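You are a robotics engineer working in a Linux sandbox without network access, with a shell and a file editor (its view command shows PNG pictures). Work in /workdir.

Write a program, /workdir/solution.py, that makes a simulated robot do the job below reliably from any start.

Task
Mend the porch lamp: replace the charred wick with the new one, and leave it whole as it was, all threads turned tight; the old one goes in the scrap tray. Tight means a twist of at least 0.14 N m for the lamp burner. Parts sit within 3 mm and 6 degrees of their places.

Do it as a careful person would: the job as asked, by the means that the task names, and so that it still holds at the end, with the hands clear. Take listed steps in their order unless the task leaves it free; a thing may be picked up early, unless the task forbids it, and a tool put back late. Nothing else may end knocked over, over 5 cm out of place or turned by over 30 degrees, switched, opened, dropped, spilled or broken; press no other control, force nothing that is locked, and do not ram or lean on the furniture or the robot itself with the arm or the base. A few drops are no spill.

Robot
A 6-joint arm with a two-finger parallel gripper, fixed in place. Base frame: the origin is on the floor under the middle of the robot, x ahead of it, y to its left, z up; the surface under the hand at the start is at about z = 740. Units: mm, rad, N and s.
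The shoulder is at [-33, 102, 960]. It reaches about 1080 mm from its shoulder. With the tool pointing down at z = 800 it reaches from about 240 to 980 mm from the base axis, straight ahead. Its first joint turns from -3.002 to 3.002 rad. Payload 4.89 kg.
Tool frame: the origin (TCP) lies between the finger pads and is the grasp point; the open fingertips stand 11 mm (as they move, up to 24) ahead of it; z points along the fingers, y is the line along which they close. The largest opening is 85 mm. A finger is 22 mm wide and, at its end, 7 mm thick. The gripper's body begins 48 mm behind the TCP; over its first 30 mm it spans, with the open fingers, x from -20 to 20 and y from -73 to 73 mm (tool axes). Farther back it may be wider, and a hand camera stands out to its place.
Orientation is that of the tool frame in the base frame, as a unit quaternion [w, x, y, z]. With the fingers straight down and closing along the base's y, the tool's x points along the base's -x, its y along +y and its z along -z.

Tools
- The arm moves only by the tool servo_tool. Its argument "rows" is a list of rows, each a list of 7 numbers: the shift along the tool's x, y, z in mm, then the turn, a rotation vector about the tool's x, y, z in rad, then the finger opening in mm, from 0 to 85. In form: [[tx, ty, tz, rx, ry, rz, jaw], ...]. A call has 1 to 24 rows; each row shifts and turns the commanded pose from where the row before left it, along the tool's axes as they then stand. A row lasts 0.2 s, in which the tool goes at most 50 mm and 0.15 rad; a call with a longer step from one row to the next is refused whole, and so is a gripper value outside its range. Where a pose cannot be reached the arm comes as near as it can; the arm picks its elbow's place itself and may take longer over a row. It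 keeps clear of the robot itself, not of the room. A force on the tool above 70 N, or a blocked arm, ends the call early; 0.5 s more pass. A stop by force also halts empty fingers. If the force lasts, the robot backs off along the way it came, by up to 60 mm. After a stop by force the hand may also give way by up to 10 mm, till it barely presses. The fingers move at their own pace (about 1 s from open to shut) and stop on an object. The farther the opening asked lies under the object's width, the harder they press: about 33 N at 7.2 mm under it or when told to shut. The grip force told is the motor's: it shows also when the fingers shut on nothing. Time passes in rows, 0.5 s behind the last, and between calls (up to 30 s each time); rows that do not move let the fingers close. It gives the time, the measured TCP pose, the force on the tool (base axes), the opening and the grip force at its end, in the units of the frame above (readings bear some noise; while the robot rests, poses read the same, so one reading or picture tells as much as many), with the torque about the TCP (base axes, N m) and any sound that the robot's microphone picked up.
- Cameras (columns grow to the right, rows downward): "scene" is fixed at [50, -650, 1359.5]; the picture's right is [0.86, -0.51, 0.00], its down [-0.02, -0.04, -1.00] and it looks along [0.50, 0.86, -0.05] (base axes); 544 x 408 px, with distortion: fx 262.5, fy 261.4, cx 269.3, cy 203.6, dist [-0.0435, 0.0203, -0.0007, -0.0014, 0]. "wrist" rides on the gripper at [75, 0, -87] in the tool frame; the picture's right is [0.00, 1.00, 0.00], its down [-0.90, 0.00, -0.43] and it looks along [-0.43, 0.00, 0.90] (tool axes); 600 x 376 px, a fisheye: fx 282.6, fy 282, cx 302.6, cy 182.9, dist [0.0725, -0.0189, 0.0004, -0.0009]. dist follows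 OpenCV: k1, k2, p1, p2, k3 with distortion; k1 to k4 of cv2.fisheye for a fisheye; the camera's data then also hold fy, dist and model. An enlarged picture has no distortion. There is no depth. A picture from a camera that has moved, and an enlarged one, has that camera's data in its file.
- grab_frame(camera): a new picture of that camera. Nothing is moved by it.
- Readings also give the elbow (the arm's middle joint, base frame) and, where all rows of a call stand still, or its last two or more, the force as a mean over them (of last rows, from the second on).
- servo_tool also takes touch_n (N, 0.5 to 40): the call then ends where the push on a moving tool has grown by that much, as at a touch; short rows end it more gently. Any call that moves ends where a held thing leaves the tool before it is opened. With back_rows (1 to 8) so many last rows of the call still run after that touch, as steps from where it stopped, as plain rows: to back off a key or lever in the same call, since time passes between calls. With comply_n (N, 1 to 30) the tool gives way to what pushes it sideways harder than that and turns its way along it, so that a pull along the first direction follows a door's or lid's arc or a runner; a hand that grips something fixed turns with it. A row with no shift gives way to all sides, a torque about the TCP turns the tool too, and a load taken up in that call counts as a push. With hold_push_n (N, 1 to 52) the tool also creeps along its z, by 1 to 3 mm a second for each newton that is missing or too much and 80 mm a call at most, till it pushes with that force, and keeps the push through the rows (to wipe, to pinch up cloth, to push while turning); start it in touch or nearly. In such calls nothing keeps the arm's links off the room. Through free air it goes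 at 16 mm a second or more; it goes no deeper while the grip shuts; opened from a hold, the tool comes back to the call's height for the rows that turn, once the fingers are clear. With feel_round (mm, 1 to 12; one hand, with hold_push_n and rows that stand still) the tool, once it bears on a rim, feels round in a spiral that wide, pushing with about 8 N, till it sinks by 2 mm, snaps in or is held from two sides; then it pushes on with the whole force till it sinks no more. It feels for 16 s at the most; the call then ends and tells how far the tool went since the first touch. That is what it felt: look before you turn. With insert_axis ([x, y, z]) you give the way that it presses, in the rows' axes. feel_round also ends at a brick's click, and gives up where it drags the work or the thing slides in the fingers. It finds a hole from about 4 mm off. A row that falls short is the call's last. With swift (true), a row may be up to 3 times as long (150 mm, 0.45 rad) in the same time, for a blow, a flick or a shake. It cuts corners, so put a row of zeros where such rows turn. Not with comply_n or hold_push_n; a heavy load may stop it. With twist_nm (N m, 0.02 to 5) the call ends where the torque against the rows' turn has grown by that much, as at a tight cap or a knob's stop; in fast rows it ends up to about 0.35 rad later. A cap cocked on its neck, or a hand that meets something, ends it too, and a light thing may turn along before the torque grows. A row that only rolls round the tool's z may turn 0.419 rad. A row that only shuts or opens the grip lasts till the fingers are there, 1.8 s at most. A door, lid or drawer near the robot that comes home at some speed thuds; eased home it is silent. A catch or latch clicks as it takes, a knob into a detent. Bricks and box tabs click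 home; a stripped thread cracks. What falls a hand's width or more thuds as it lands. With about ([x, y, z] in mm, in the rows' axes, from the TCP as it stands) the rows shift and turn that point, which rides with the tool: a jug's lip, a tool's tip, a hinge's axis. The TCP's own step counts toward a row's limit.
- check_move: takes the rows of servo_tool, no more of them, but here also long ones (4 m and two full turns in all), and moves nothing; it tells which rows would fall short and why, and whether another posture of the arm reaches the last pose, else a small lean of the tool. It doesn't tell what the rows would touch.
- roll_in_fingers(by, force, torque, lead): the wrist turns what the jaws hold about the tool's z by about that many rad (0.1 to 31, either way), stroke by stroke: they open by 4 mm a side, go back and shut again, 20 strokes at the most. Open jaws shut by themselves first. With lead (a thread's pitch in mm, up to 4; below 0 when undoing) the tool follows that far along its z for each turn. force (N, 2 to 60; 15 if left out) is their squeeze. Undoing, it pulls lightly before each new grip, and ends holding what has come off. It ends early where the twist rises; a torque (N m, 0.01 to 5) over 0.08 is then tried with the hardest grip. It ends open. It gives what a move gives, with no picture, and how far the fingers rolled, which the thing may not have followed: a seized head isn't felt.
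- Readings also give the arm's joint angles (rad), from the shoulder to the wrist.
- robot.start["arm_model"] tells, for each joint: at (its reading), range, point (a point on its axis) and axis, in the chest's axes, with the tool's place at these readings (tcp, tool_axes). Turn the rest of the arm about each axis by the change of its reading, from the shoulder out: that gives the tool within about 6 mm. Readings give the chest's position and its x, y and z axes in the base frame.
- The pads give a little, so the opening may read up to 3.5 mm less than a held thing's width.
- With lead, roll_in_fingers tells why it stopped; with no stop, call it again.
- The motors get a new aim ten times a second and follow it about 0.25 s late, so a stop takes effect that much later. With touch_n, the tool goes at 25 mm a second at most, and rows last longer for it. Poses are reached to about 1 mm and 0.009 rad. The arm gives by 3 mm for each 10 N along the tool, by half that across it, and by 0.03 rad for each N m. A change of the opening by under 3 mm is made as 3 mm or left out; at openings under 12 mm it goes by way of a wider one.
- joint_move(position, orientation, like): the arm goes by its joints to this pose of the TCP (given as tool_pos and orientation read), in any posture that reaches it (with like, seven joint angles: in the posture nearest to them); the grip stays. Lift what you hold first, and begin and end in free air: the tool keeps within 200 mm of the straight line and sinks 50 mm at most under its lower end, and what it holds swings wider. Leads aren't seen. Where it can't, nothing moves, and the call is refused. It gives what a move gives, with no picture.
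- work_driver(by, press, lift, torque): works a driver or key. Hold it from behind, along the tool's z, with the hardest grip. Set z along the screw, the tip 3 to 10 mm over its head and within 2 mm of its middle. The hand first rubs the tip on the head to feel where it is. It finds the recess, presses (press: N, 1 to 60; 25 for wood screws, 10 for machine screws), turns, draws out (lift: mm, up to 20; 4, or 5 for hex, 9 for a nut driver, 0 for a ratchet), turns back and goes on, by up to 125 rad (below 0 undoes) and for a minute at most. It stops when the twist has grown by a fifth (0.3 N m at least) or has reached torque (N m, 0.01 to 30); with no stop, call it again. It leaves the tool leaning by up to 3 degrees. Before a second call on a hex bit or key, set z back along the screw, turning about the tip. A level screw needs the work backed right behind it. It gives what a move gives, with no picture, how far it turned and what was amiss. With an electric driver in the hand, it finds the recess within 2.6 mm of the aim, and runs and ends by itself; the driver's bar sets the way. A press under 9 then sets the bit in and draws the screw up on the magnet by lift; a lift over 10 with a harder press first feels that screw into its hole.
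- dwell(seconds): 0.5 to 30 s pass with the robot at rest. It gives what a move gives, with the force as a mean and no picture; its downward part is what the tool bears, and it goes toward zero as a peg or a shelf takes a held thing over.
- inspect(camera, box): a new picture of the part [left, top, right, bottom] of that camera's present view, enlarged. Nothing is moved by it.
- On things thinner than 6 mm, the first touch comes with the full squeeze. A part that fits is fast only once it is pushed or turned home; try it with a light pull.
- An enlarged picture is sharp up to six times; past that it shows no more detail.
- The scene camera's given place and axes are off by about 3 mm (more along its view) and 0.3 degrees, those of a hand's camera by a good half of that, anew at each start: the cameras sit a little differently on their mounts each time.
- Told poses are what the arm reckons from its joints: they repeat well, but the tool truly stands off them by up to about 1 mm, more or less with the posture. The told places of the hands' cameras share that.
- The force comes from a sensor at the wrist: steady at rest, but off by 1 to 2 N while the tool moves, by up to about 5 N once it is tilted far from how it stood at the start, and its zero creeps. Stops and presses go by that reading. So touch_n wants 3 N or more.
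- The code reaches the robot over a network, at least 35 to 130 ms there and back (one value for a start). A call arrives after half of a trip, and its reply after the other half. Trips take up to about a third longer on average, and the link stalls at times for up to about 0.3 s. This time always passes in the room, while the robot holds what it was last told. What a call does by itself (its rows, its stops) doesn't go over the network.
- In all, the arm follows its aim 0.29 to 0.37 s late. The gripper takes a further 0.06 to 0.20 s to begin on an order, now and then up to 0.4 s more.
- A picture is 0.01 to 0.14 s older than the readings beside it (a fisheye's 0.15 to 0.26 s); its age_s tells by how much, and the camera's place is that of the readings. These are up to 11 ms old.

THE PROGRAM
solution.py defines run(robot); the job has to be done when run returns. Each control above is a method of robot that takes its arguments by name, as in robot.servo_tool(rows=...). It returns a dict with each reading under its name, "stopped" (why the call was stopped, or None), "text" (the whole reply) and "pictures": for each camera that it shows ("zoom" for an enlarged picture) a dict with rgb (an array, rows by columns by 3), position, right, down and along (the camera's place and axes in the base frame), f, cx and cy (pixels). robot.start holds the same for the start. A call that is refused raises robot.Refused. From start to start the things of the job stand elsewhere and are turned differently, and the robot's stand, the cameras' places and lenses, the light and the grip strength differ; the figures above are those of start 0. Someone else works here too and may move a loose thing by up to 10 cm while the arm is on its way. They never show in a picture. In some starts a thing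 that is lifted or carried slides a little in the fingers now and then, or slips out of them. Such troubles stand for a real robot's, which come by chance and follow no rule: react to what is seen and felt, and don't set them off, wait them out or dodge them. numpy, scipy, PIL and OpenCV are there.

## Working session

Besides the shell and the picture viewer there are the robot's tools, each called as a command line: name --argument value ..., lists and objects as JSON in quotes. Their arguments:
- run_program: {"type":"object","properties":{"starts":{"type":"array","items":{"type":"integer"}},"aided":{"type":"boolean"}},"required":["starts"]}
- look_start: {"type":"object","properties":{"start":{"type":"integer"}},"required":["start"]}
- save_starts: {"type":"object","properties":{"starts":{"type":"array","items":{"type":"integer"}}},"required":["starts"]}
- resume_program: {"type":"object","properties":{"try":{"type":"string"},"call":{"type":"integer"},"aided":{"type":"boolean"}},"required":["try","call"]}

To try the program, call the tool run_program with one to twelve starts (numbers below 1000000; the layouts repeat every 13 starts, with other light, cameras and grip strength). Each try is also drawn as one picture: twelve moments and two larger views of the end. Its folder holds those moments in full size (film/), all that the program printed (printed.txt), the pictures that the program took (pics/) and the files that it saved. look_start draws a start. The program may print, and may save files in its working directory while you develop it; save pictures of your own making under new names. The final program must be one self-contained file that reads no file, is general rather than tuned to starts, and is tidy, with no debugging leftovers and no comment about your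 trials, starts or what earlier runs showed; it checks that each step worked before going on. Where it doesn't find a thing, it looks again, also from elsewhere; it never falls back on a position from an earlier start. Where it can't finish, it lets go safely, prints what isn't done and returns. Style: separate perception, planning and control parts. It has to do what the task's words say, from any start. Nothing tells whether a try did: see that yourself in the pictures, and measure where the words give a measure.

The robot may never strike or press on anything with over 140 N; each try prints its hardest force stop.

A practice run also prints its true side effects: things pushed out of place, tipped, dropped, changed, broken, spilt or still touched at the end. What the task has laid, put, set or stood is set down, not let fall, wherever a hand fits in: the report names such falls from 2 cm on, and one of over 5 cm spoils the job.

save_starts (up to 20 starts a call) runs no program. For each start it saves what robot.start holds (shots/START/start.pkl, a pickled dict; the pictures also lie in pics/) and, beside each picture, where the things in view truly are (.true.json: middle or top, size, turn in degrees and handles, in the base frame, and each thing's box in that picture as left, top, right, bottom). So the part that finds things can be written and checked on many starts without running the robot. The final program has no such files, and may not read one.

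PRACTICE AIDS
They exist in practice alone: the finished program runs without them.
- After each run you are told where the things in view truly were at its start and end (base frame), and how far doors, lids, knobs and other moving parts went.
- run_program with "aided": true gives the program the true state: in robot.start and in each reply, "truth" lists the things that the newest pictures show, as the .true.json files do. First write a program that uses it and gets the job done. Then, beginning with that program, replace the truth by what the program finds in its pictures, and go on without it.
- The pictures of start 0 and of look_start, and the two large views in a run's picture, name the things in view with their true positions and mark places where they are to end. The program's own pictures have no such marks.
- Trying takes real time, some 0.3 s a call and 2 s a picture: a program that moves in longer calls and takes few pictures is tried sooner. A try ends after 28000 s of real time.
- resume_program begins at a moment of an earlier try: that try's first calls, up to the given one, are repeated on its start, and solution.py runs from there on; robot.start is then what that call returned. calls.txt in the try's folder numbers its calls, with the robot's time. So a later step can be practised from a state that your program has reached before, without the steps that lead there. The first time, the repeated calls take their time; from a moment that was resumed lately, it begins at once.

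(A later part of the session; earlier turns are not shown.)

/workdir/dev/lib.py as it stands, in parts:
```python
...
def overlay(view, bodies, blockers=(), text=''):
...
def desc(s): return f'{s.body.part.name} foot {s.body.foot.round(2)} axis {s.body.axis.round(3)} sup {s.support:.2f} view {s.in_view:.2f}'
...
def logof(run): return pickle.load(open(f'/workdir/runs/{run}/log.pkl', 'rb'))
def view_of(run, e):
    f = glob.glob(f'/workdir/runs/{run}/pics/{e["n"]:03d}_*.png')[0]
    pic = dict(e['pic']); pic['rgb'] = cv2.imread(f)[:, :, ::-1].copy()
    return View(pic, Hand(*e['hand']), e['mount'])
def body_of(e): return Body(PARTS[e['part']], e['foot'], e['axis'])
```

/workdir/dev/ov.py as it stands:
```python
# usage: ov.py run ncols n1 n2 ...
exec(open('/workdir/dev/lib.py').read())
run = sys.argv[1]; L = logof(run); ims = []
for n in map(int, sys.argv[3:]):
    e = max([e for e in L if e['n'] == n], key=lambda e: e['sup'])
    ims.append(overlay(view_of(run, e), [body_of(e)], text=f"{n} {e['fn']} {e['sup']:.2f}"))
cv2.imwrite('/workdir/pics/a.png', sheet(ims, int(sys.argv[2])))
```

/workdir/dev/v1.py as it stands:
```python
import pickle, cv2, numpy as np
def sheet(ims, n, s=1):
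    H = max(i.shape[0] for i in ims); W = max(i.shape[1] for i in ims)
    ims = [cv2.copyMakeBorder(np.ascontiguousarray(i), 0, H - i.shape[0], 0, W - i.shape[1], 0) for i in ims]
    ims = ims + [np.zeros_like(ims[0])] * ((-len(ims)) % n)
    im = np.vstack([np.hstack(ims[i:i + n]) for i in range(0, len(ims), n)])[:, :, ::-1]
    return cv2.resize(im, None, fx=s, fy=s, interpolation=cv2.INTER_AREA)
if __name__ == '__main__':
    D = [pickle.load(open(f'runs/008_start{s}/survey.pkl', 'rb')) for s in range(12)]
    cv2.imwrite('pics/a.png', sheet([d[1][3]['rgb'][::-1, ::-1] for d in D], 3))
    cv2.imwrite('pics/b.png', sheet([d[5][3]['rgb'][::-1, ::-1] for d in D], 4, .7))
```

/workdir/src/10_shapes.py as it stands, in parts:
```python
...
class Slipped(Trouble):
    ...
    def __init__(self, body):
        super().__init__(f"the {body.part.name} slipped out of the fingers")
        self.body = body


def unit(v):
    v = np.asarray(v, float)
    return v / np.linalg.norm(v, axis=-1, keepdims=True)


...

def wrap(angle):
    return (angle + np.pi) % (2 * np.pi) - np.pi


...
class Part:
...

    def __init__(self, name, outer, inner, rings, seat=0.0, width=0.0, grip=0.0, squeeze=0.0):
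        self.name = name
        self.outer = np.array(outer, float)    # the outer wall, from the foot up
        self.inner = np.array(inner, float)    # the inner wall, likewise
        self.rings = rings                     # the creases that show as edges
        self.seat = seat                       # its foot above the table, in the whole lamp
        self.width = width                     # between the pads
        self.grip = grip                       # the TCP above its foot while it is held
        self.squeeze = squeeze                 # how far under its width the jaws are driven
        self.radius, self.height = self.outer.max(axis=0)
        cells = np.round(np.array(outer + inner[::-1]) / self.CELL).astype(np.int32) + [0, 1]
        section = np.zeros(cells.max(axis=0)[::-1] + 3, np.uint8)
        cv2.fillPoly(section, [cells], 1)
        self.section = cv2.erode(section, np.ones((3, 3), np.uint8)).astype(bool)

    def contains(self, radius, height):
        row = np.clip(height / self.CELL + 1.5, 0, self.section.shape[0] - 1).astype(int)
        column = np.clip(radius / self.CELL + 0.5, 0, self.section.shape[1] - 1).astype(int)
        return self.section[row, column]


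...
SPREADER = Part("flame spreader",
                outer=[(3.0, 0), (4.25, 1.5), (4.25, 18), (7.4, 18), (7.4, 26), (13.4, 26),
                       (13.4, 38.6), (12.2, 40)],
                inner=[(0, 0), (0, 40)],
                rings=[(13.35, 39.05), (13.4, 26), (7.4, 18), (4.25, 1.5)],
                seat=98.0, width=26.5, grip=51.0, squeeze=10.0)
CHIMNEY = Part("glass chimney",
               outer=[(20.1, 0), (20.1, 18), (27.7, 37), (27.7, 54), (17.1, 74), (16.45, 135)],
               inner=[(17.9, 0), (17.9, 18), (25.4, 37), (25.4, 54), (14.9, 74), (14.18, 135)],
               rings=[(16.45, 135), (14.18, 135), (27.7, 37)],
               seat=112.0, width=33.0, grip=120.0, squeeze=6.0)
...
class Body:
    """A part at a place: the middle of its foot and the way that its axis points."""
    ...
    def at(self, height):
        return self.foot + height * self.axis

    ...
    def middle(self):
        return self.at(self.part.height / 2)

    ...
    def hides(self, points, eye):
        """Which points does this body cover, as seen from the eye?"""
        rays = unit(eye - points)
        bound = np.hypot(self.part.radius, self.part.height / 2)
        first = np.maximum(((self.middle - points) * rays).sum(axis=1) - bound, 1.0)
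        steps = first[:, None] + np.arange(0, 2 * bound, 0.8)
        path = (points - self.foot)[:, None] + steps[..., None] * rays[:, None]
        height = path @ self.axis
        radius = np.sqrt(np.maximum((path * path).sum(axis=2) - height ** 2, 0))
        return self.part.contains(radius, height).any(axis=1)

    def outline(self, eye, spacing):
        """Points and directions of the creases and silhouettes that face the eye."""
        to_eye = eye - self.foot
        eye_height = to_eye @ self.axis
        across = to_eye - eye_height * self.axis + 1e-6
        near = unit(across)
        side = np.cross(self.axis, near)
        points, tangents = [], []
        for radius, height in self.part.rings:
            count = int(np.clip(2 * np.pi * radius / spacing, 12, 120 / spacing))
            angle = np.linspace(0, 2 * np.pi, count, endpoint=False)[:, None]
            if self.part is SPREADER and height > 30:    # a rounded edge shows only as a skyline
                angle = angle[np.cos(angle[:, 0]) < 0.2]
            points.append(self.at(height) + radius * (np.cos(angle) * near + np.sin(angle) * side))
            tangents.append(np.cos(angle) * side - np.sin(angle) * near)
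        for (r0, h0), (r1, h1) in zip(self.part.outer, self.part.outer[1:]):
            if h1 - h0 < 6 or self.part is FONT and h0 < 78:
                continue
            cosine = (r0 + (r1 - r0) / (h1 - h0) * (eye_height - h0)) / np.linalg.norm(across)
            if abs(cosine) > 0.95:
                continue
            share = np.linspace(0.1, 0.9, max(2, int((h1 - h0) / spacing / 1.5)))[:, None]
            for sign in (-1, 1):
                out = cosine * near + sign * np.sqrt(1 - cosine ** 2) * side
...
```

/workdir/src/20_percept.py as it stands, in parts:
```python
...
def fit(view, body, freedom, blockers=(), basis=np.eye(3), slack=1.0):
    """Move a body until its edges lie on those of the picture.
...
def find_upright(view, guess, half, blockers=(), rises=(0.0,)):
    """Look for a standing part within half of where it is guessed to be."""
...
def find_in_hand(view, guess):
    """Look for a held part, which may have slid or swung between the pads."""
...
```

View /workdir/pics/a.png

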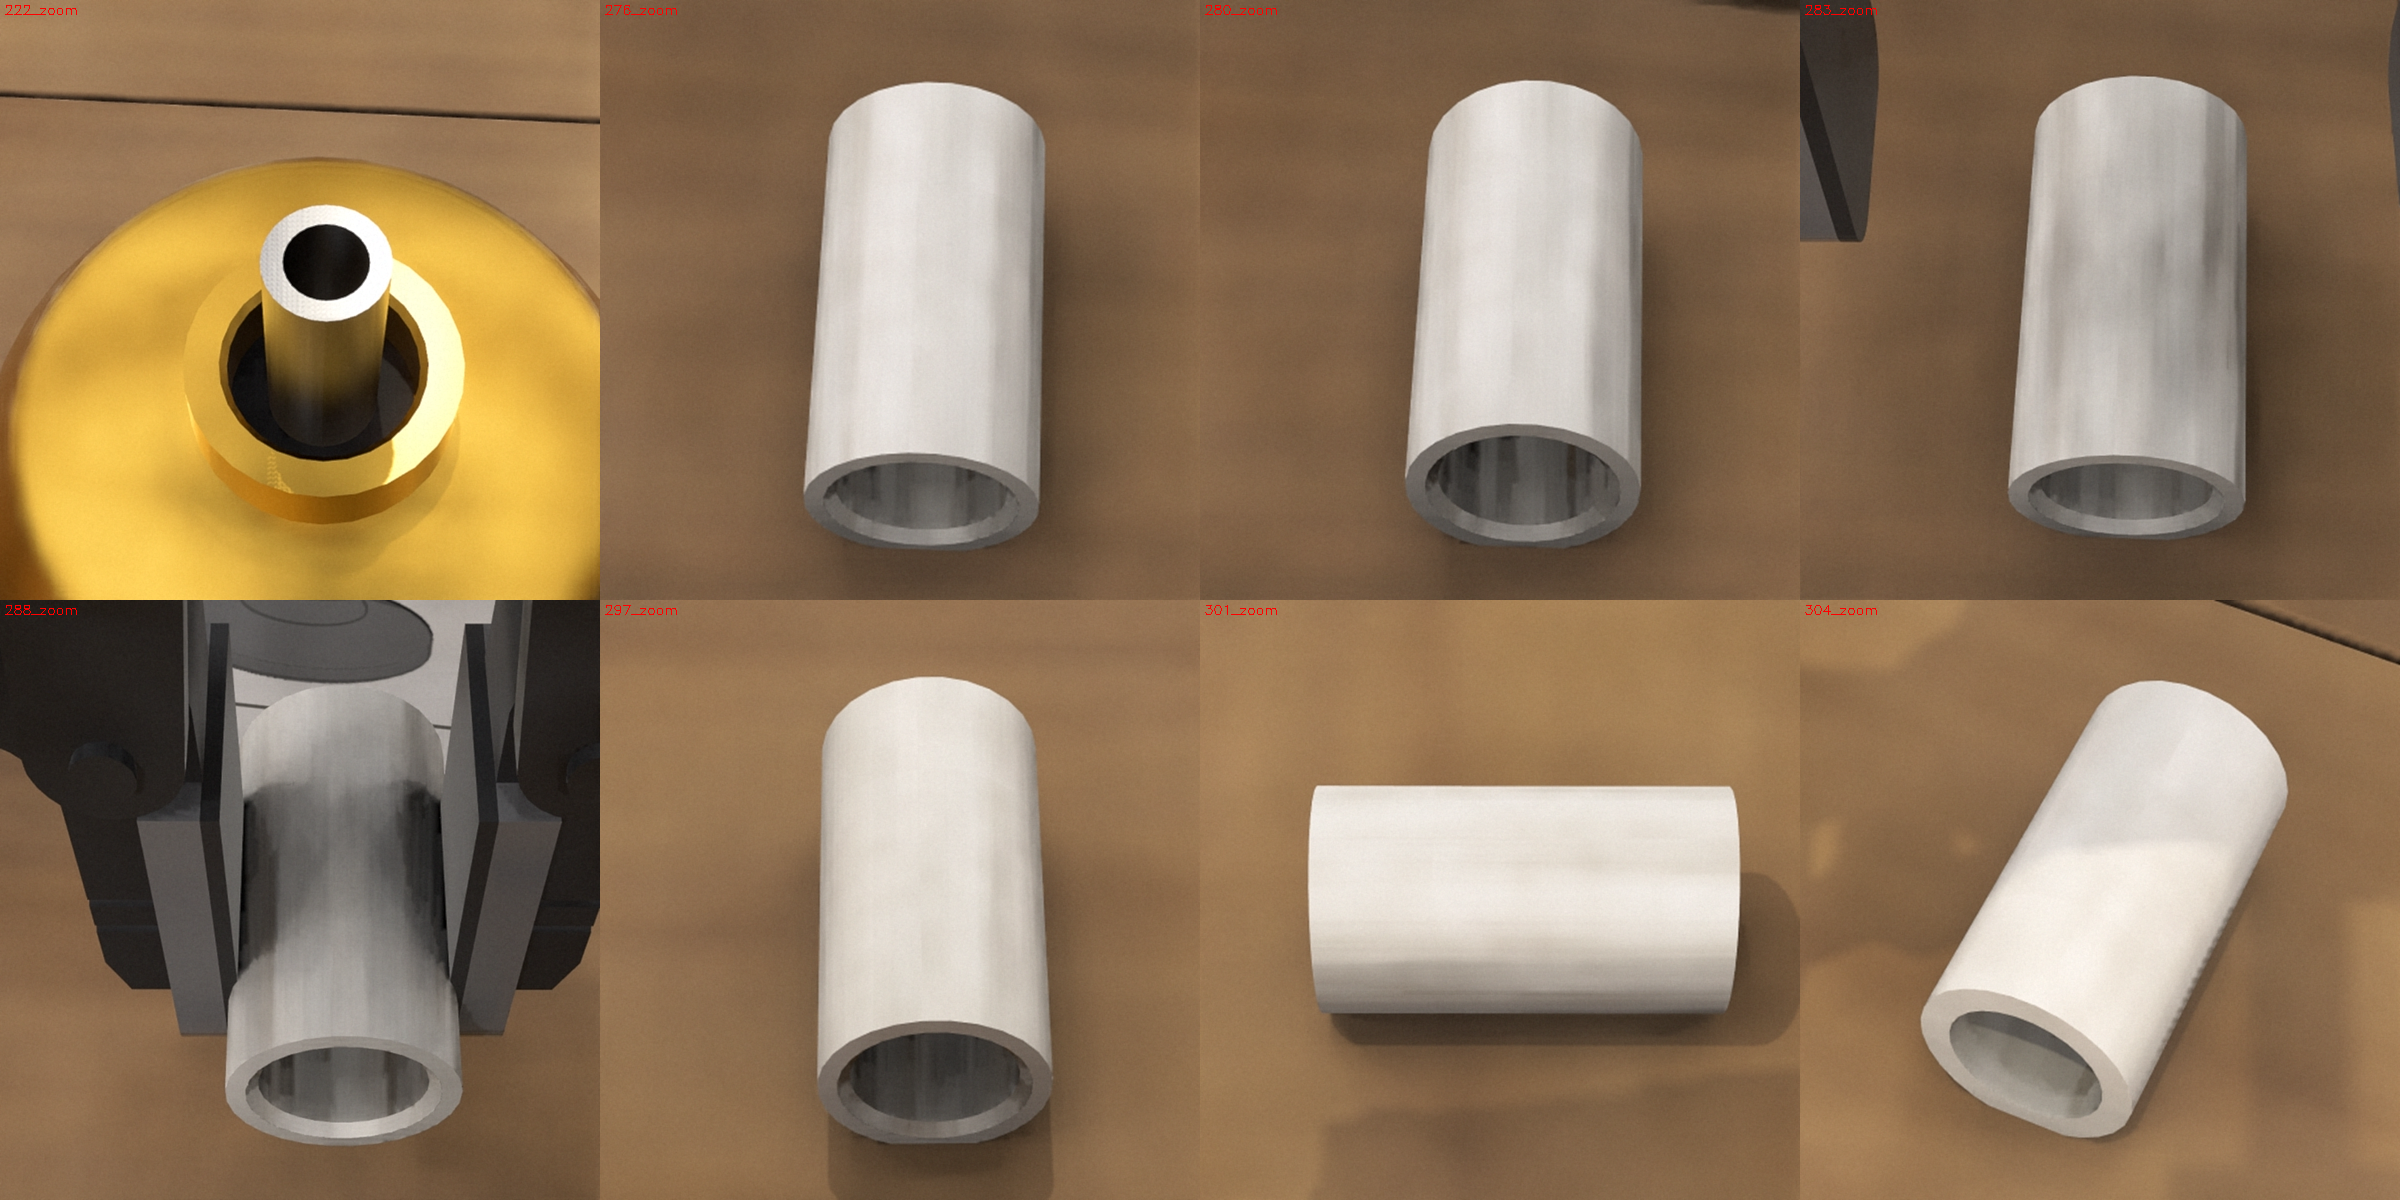

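```bash
cd /workdir; ls runs/009_start1/pics | grep png | head -24 | tr '\n' ' '; grep -E 'inspect|grab' runs/009_start1/calls.txt | head -12 | tr '\n' ';'; grep -E 'inspect|grab' runs/009_start1/printed.txt | head -12 | cut -c1-16 | tr '\n' ';'
```

```text
000_scene.png 000_wrist.png 003_wrist.png 005_zoom.png 009_zoom.png 012_zoom.png 016_zoom.png 021_zoom.png 025_wrist.png 028_wrist.png 032_wrist.png 034_zoom.png 038_zoom.png 052_zoom.png 067_zoom.png 072_zoom.png 088_zoom.png 101_zoom.png 105_zoom.png 118_zoom.png 132_zoom.png 136_zoom.png 203_zoom.png 216_zoom.png 3 3.4 s grab_frame;5 4.8 s inspect;8 10.3 s inspect;11 13.0 s inspect;14 18.4 s inspect;18 27.6 s inspect;21 33.4 s grab_frame;24 36.2 s grab_frame;27 39.1 s grab_frame;29 40.8 s inspect;32 45.8 s inspect;43 70.3 s inspect;     3 grab_fram;     5 inspect [;     8 inspect [;    11 inspect [;    14 inspect [;    18 inspect [;    21 grab_fram;    24 grab_fram;    27 grab_fram;    29 inspect [;    32 inspect [;    43 inspect [;
```

```bash
cd /workdir; python3 - <<'E'
s=open('dev/lib.py').read()
s=s.replace('''    f = glob.glob(f'/workdir/runs/{run}/pics/{e["n"]:03d}_*.png')[0]
''','''    f = picfile(run, e['n'])
''')
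s+='''
def picfile(run, n):
    calls = [int(l.split()[0]) for l in open(f'/workdir/runs/{run}/printed.txt') if re.match(r' +\\d+ (inspect|grab_frame)', l)]
    files = sorted((f for f in glob.glob(f'/workdir/runs/{run}/pics/*.png') if '/000_' not in f), key=lambda f: int(f.split('/')[-1].split('_')[0]))
    return files[len(files) - len(calls) + calls.index(n)]
'''
open('dev/lib.py','w').write(s)
E
python3 dev/ov.py 009_start1 3 71 363 366 318 321 82
```

```text
(no output)
```

View /workdir/pics/a.png

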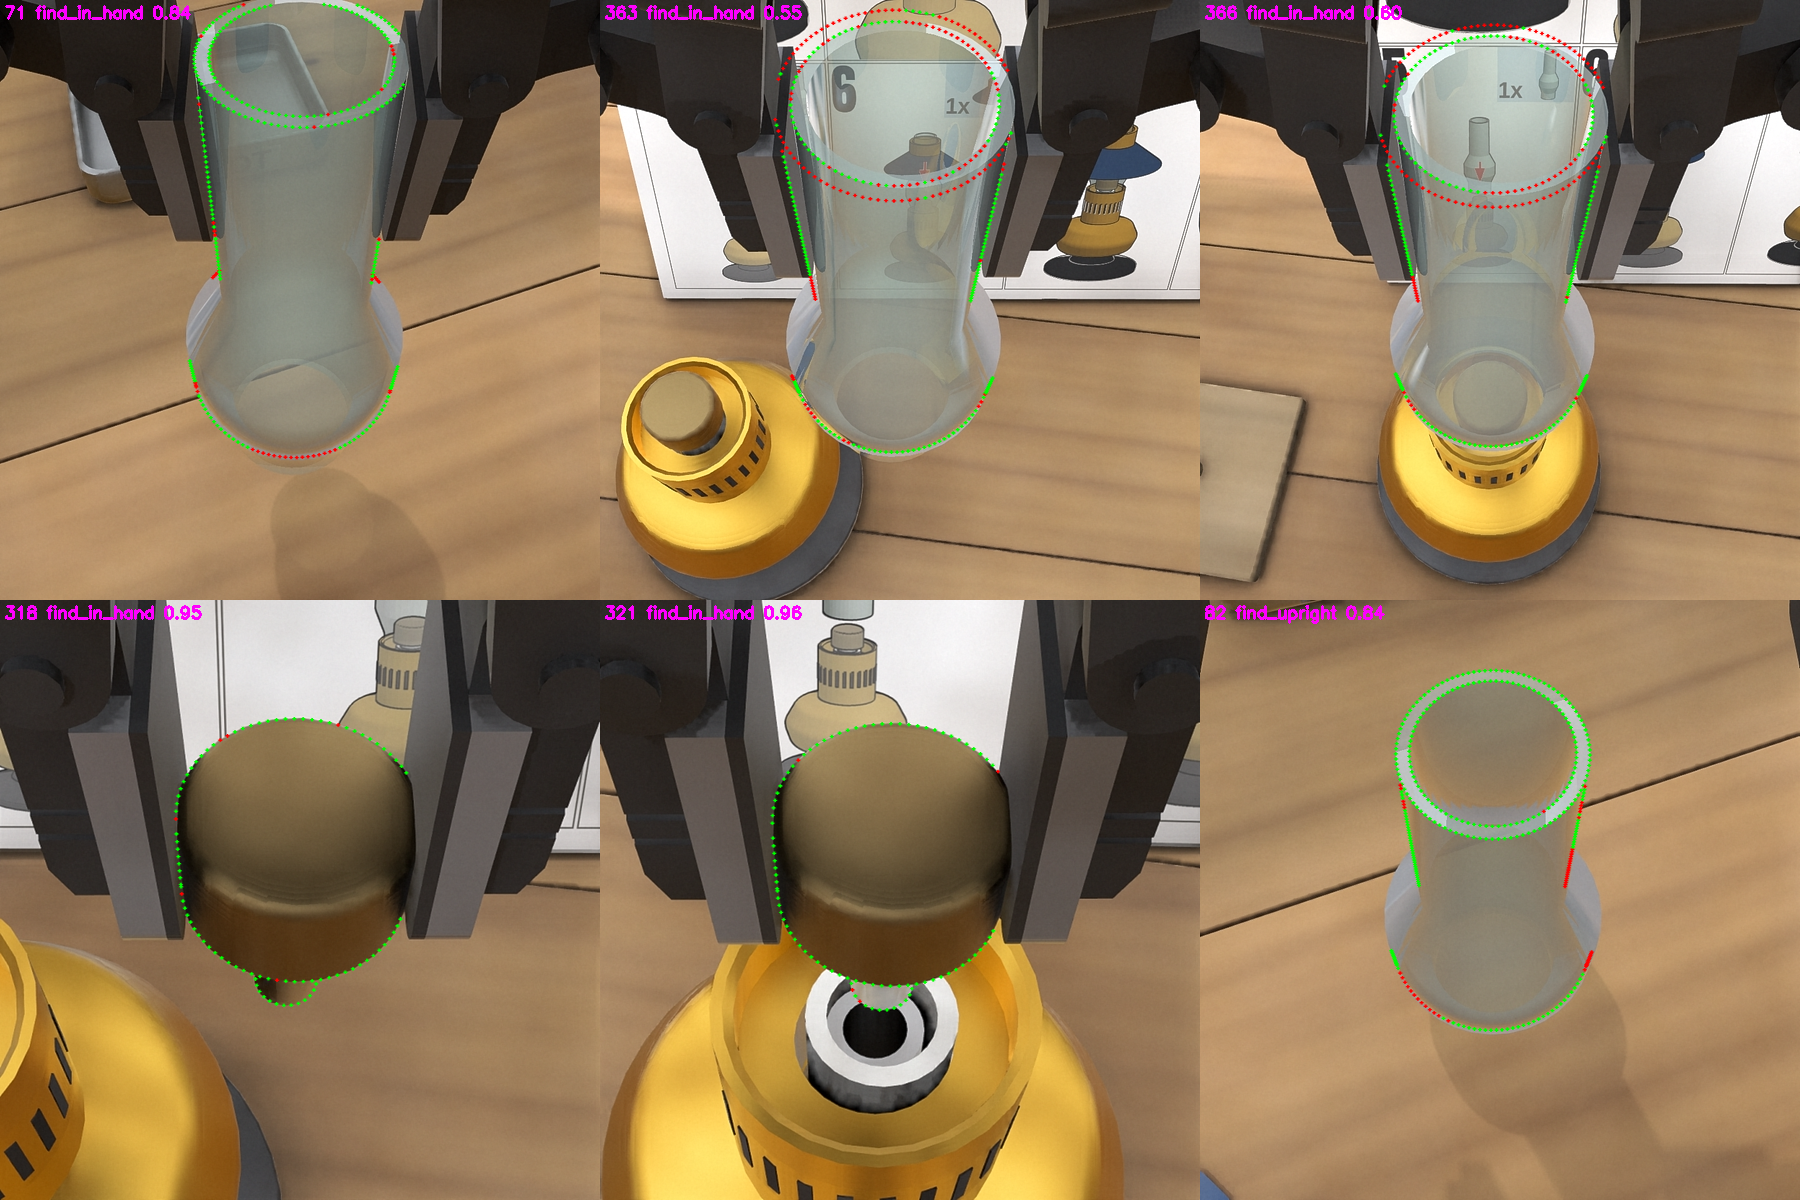

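```bash
cd /workdir; python3 - <<'E'
s=open('src/10_shapes.py').read()
s=s.replace('''    def __init__(self, name, outer, inner, rings, seat=0.0, width=0.0, grip=0.0, squeeze=0.0):''','''    def __init__(self, name, outer, inner, rings, bends=(), seat=0.0, width=0.0, grip=0.0, squeeze=0.0):''')
s=s.replace('''        self.seat = seat ''','''        self.bends = bends                     # rounded corners, which show only as a skyline
        self.seat = seat ''')
s=s.replace('''rings=[(13.35, 39.05), (13.4, 26), (7.4, 18), (4.25, 1.5)],''','''rings=[(13.4, 26), (7.4, 18), (4.25, 1.5)], bends=[(13.35, 39.05)],''')
s=s.replace('''rings=[(16.45, 135), (14.18, 135), (27.7, 37)],''','''rings=[(16.45, 135), (14.18, 135), (20.1, 0)], bends=[(27.7, 37), (27.7, 54)],''')
s=s.replace('''        for radius, height in self.part.rings:
            count = int(np.clip(2 * np.pi * radius / spacing, 12, 120 / spacing))
            angle = np.linspace(0, 2 * np.pi, count, endpoint=False)[:, None]
            if self.part is SPREADER and height > 30:    # a rounded edge shows only as a skyline
                angle = angle[np.cos(angle[:, 0]) < 0.2]
            points.append(self.at(height) + radius * (np.cos(angle) * near + np.sin(angle) * side))
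            tangents.append(np.cos(angle) * side - np.sin(angle) * near)
''','''        for radius, height in (*self.part.rings, *self.part.bends):
            count = int(np.clip(2 * np.pi * radius / spacing, 12, 180 / spacing))
            angle = np.linspace(0, 2 * np.pi, count, endpoint=False)[:, None]
            out = np.cos(angle) * near + np.sin(angle) * side
            ring = self.at(height) + radius * out
            if (radius, height) in self.part.bends:
                behind = ring - self.foot + 4 * unit(ring - eye)
                skyline = ~self.part.encloses(behind, self.axis)
                ring, out = ring[skyline], out[skyline]
            points.append(ring)
            tangents.append(np.cross(self.axis, out))
''')
s=s.replace('''    def contains(self, radius, height):
        row = np.clip(height / self.CELL + 1.5, 0, self.section.shape[0] - 1).astype(int)
        column = np.clip(radius / self.CELL + 0.5, 0, self.section.shape[1] - 1).astype(int)
        return self.section[row, column]
''','''    def contains(self, offsets, axis):
        """Which of these offsets from the foot lie in its wall?"""
        height, radius = cylindrical(offsets, axis)
        row = np.clip(height / self.CELL + 1.5, 0, self.section.shape[0] - 1).astype(int)
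        column = np.clip(radius / self.CELL + 0.5, 0, self.section.shape[1] - 1).astype(int)
        return self.section[row, column]

    def encloses(self, offsets, axis):
        """Which of them lie within its outer wall?"""
        height, radius = cylindrical(offsets, axis)
        return radius < np.interp(height, self.outer[:, 1], self.outer[:, 0], 0.0, 0.0) - 0.2
''')
s=s.replace('''        height = path @ self.axis
        radius = np.sqrt(np.maximum((path * path).sum(axis=2) - height ** 2, 0))
        return self.part.contains(radius, height).any(axis=1)
''','''        return self.part.contains(path, self.axis).any(axis=1)
''')
s=s.replace('''def wrap(angle):''','''def cylindrical(offsets, axis):
    """How far along an axis, and how far off it."""
    along = offsets @ axis
    return along, np.sqrt(np.maximum((offsets * offsets).sum(axis=-1) - along ** 2, 0))


def wrap(angle):''')
open('src/10_shapes.py','w').write(s)
E
cat > dev/t4.py <<'E'
exec(open('/workdir/dev/lib.py').read())
run='009_start1'; L=logof(run); ims=[]
for e in L:
    if e['part']=='glass chimney':
        v=view_of(run,e); h=v.hand; tr=[t for t in e['truth'] if t['name']==e['part']][0]
        if e['fn']=='find_in_hand':
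            g=Body(CHIMNEY,h.pos+120.3*h.rot[:,2],-h.rot[:,2]) if e['n']>100 else body_of(e)
            u=fit(v, g, (2, 1, 0.3, 0.02, 0.02, 0.02), basis=h.rot, slack=1.5); s=find_in_hand(v,g)
            print(e['n'],desc(u),'|',desc(s),s.body.middle.round(1),tr['centre'],tr['tilt'])
        else:
            s=find_upright(v,body_of(e),10); print(e['n'],desc(s))
        if e['n'] in (59,71,82,363,366,381): ims.append(overlay(v,[s.body],text=str(e['n'])))
cv2.imwrite('pics/a.png',sheet(ims,3))
E
python3 dev/t4.py
```

```text
59 glass chimney foot [579.75 668.41 852.84] axis [0.001 0.005 1.   ] sup 0.87 view 1.00
71 glass chimney foot [680.13 288.   790.78] axis [-0.001 -0.014  1.   ] sup 0.80 view 0.86 | glass chimney foot [680.13 288.   790.77] axis [-0.001 -0.014  1.   ] sup 0.80 view 0.86 [680.  287.  858.3] [679.0, 288.0, 858.0] 1
82 glass chimney foot [680.98 287.9  740.18] axis [-0.007 -0.001  1.   ] sup 0.79 view 1.00
353 glass chimney foot [680.93 287.68 740.1 ] axis [-0.007 -0.001  1.   ] sup 0.78 view 1.00
363 glass chimney foot [638.2  617.81 891.74] axis [0.02  0.002 1.   ] sup 0.87 view 0.88 | glass chimney foot [638.2  617.81 891.74] axis [0.02  0.002 1.   ] sup 0.87 view 0.88 [639.5 617.9 959.2] [639.0, 619.0, 959.0] 1
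366 glass chimney foot [578.26 666.58 879.73] axis [0.041 0.035 0.999] sup 0.86 view 0.89 | glass chimney foot [578.26 666.58 879.73] axis [0.041 0.035 0.999] sup 0.86 view 0.89 [581.  668.9 947.1] [580.0, 670.0, 947.0] 3
378 glass chimney foot [638.46 615.7  885.52] axis [0.014 0.051 0.999] sup 0.51 view 0.90 | glass chimney foot [638.46 615.7  885.52] axis [0.014 0.051 0.999] sup 0.51 view 0.90 [639.4 619.1 952.9] [639.0, 620.0, 953.0] 2
381 glass chimney foot [577.66 667.27 880.59] axis [0.041 0.034 0.999] sup 0.87 view 0.89 | glass chimney foot [577.66 667.27 880.59] axis [0.041 0.034 0.999] sup 0.87 view 0.89 [580.5 669.6 948. ] [580.0, 670.0, 948.0] 3
393 glass chimney foot [637.11 616.22 886.28] axis [0.033 0.047 0.998] sup 0.51 view 0.95 | glass chimney foot [637.11 616.22 886.28] axis [0.033 0.047 0.998] sup 0.51 view 0.95 [639.4 619.4 953.7] [639.0, 620.0, 953.0] 3
396 glass chimney foot [578.33 666.99 880.06] axis [0.042 0.035 0.999] sup 0.86 view 0.90 | glass chimney foot [578.33 666.99 880.06] axis [0.042 0.035 0.999] sup 0.86 view 0.90 [581.1 669.4 947.5] [580.0, 670.0, 947.0] 3
410 glass chimney foot [637.76 618.4  886.88] axis [0.031 0.022 0.999] sup 0.85 view 0.90 | glass chimney foot [637.76 618.4  886.88] axis [0.031 0.022 0.999] sup 0.85 view 0.90 [639.9 619.9 954.3] [639.0, 620.0, 954.0] 2
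413 glass chimney foot [578.26 668.26 880.67] axis [0.043 0.023 0.999] sup 0.88 view 0.89 | glass chimney foot [578.26 668.26 880.67] axis [0.043 0.023 0.999] sup 0.88 view 0.89 [581.2 669.8 948.1] [580.0, 670.0, 947.0] 3
428 glass chimney foot [637.87 616.73 885.99] axis [0.038 0.047 0.998] sup 0.49 view 0.92 | glass chimney foot [637.87 616.73 885.99] axis [0.038 0.047 0.998] sup 0.49 view 0.92 [640.4 619.9 953.4] [639.0, 620.0, 954.0] 2
431 glass chimney foot [578.4  668.46 880.08] axis [0.047 0.038 0.998] sup 0.57 view 0.89 | glass chimney foot [578.79 669.32 879.99] axis [0.038 0.018 0.999] sup 0.88 view 0.88 [581.3 670.5 947.4] [581.0, 671.0, 947.0] 2
446 glass chimney foot [638.01 617.41 886.22] axis [0.038 0.043 0.998] sup 0.49 view 0.91 | glass chimney foot [638.01 617.41 886.22] axis [0.038 0.043 0.998] sup 0.49 view 0.91 [640.6 620.3 953.6] [639.0, 621.0, 954.0] 2
449 glass chimney foot [578.95 668.31 881.06] axis [0.033 0.023 0.999] sup 0.86 view 0.88 | glass chimney foot [578.95 668.31 881.06] axis [0.033 0.023 0.999] sup 0.86 view 0.88 [581.2 669.9 948.5] [580.0, 671.0, 948.0] 2
461 glass chimney foot [637.76 617.24 887.52] axis [0.037 0.029 0.999] sup 0.85 view 0.89 | glass chimney foot [637.76 617.24 887.52] axis [0.037 0.029 0.999] sup 0.85 view 0.89 [640.3 619.2 954.9] [639.0, 620.0, 954.0] 2
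464 glass chimney foot [578.51 667.37 880.96] axis [0.039 0.047 0.998] sup 0.54 view 0.91 | glass chimney foot [578.51 667.37 880.96] axis [0.039 0.047 0.998] sup 0.54 view 0.91 [581.2 670.5 948.3] [580.0, 671.0, 948.0] 2
477 glass chimney foot [637.68 616.47 886.26] axis [0.039 0.046 0.998] sup 0.50 view 0.92 | glass chimney foot [638.1  617.42 887.25] axis [0.028 0.021 0.999] sup 0.77 view 0.89 [640.  618.8 954.7] [639.0, 620.0, 954.0] 2
480 glass chimney foot [578.16 668.38 881.52] axis [0.039 0.018 0.999] sup 0.88 view 0.88 | glass chimney foot [578.16 668.38 881.52] axis [0.039 0.018 0.999] sup 0.88 view 0.88 [580.8 669.6 949. ] [580.0, 671.0, 948.0] 2
496 glass chimney foot [637.95 618.27 887.44] axis [0.036 0.019 0.999] sup 0.86 view 0.89 | glass chimney foot [637.95 618.27 887.44] axis [0.036 0.019 0.999] sup 0.86 view 0.89 [640.4 619.6 954.9] [640.0, 620.0, 954.0] 2
499 glass chimney foot [579.31 668.32 881.35] axis [0.031 0.025 0.999] sup 0.87 view 0.89 | glass chimney foot [579.31 668.32 881.35] axis [0.031 0.025 0.999] sup 0.87 view 0.89 [581.4 670.  948.8] [581.0, 671.0, 948.0] 2
```

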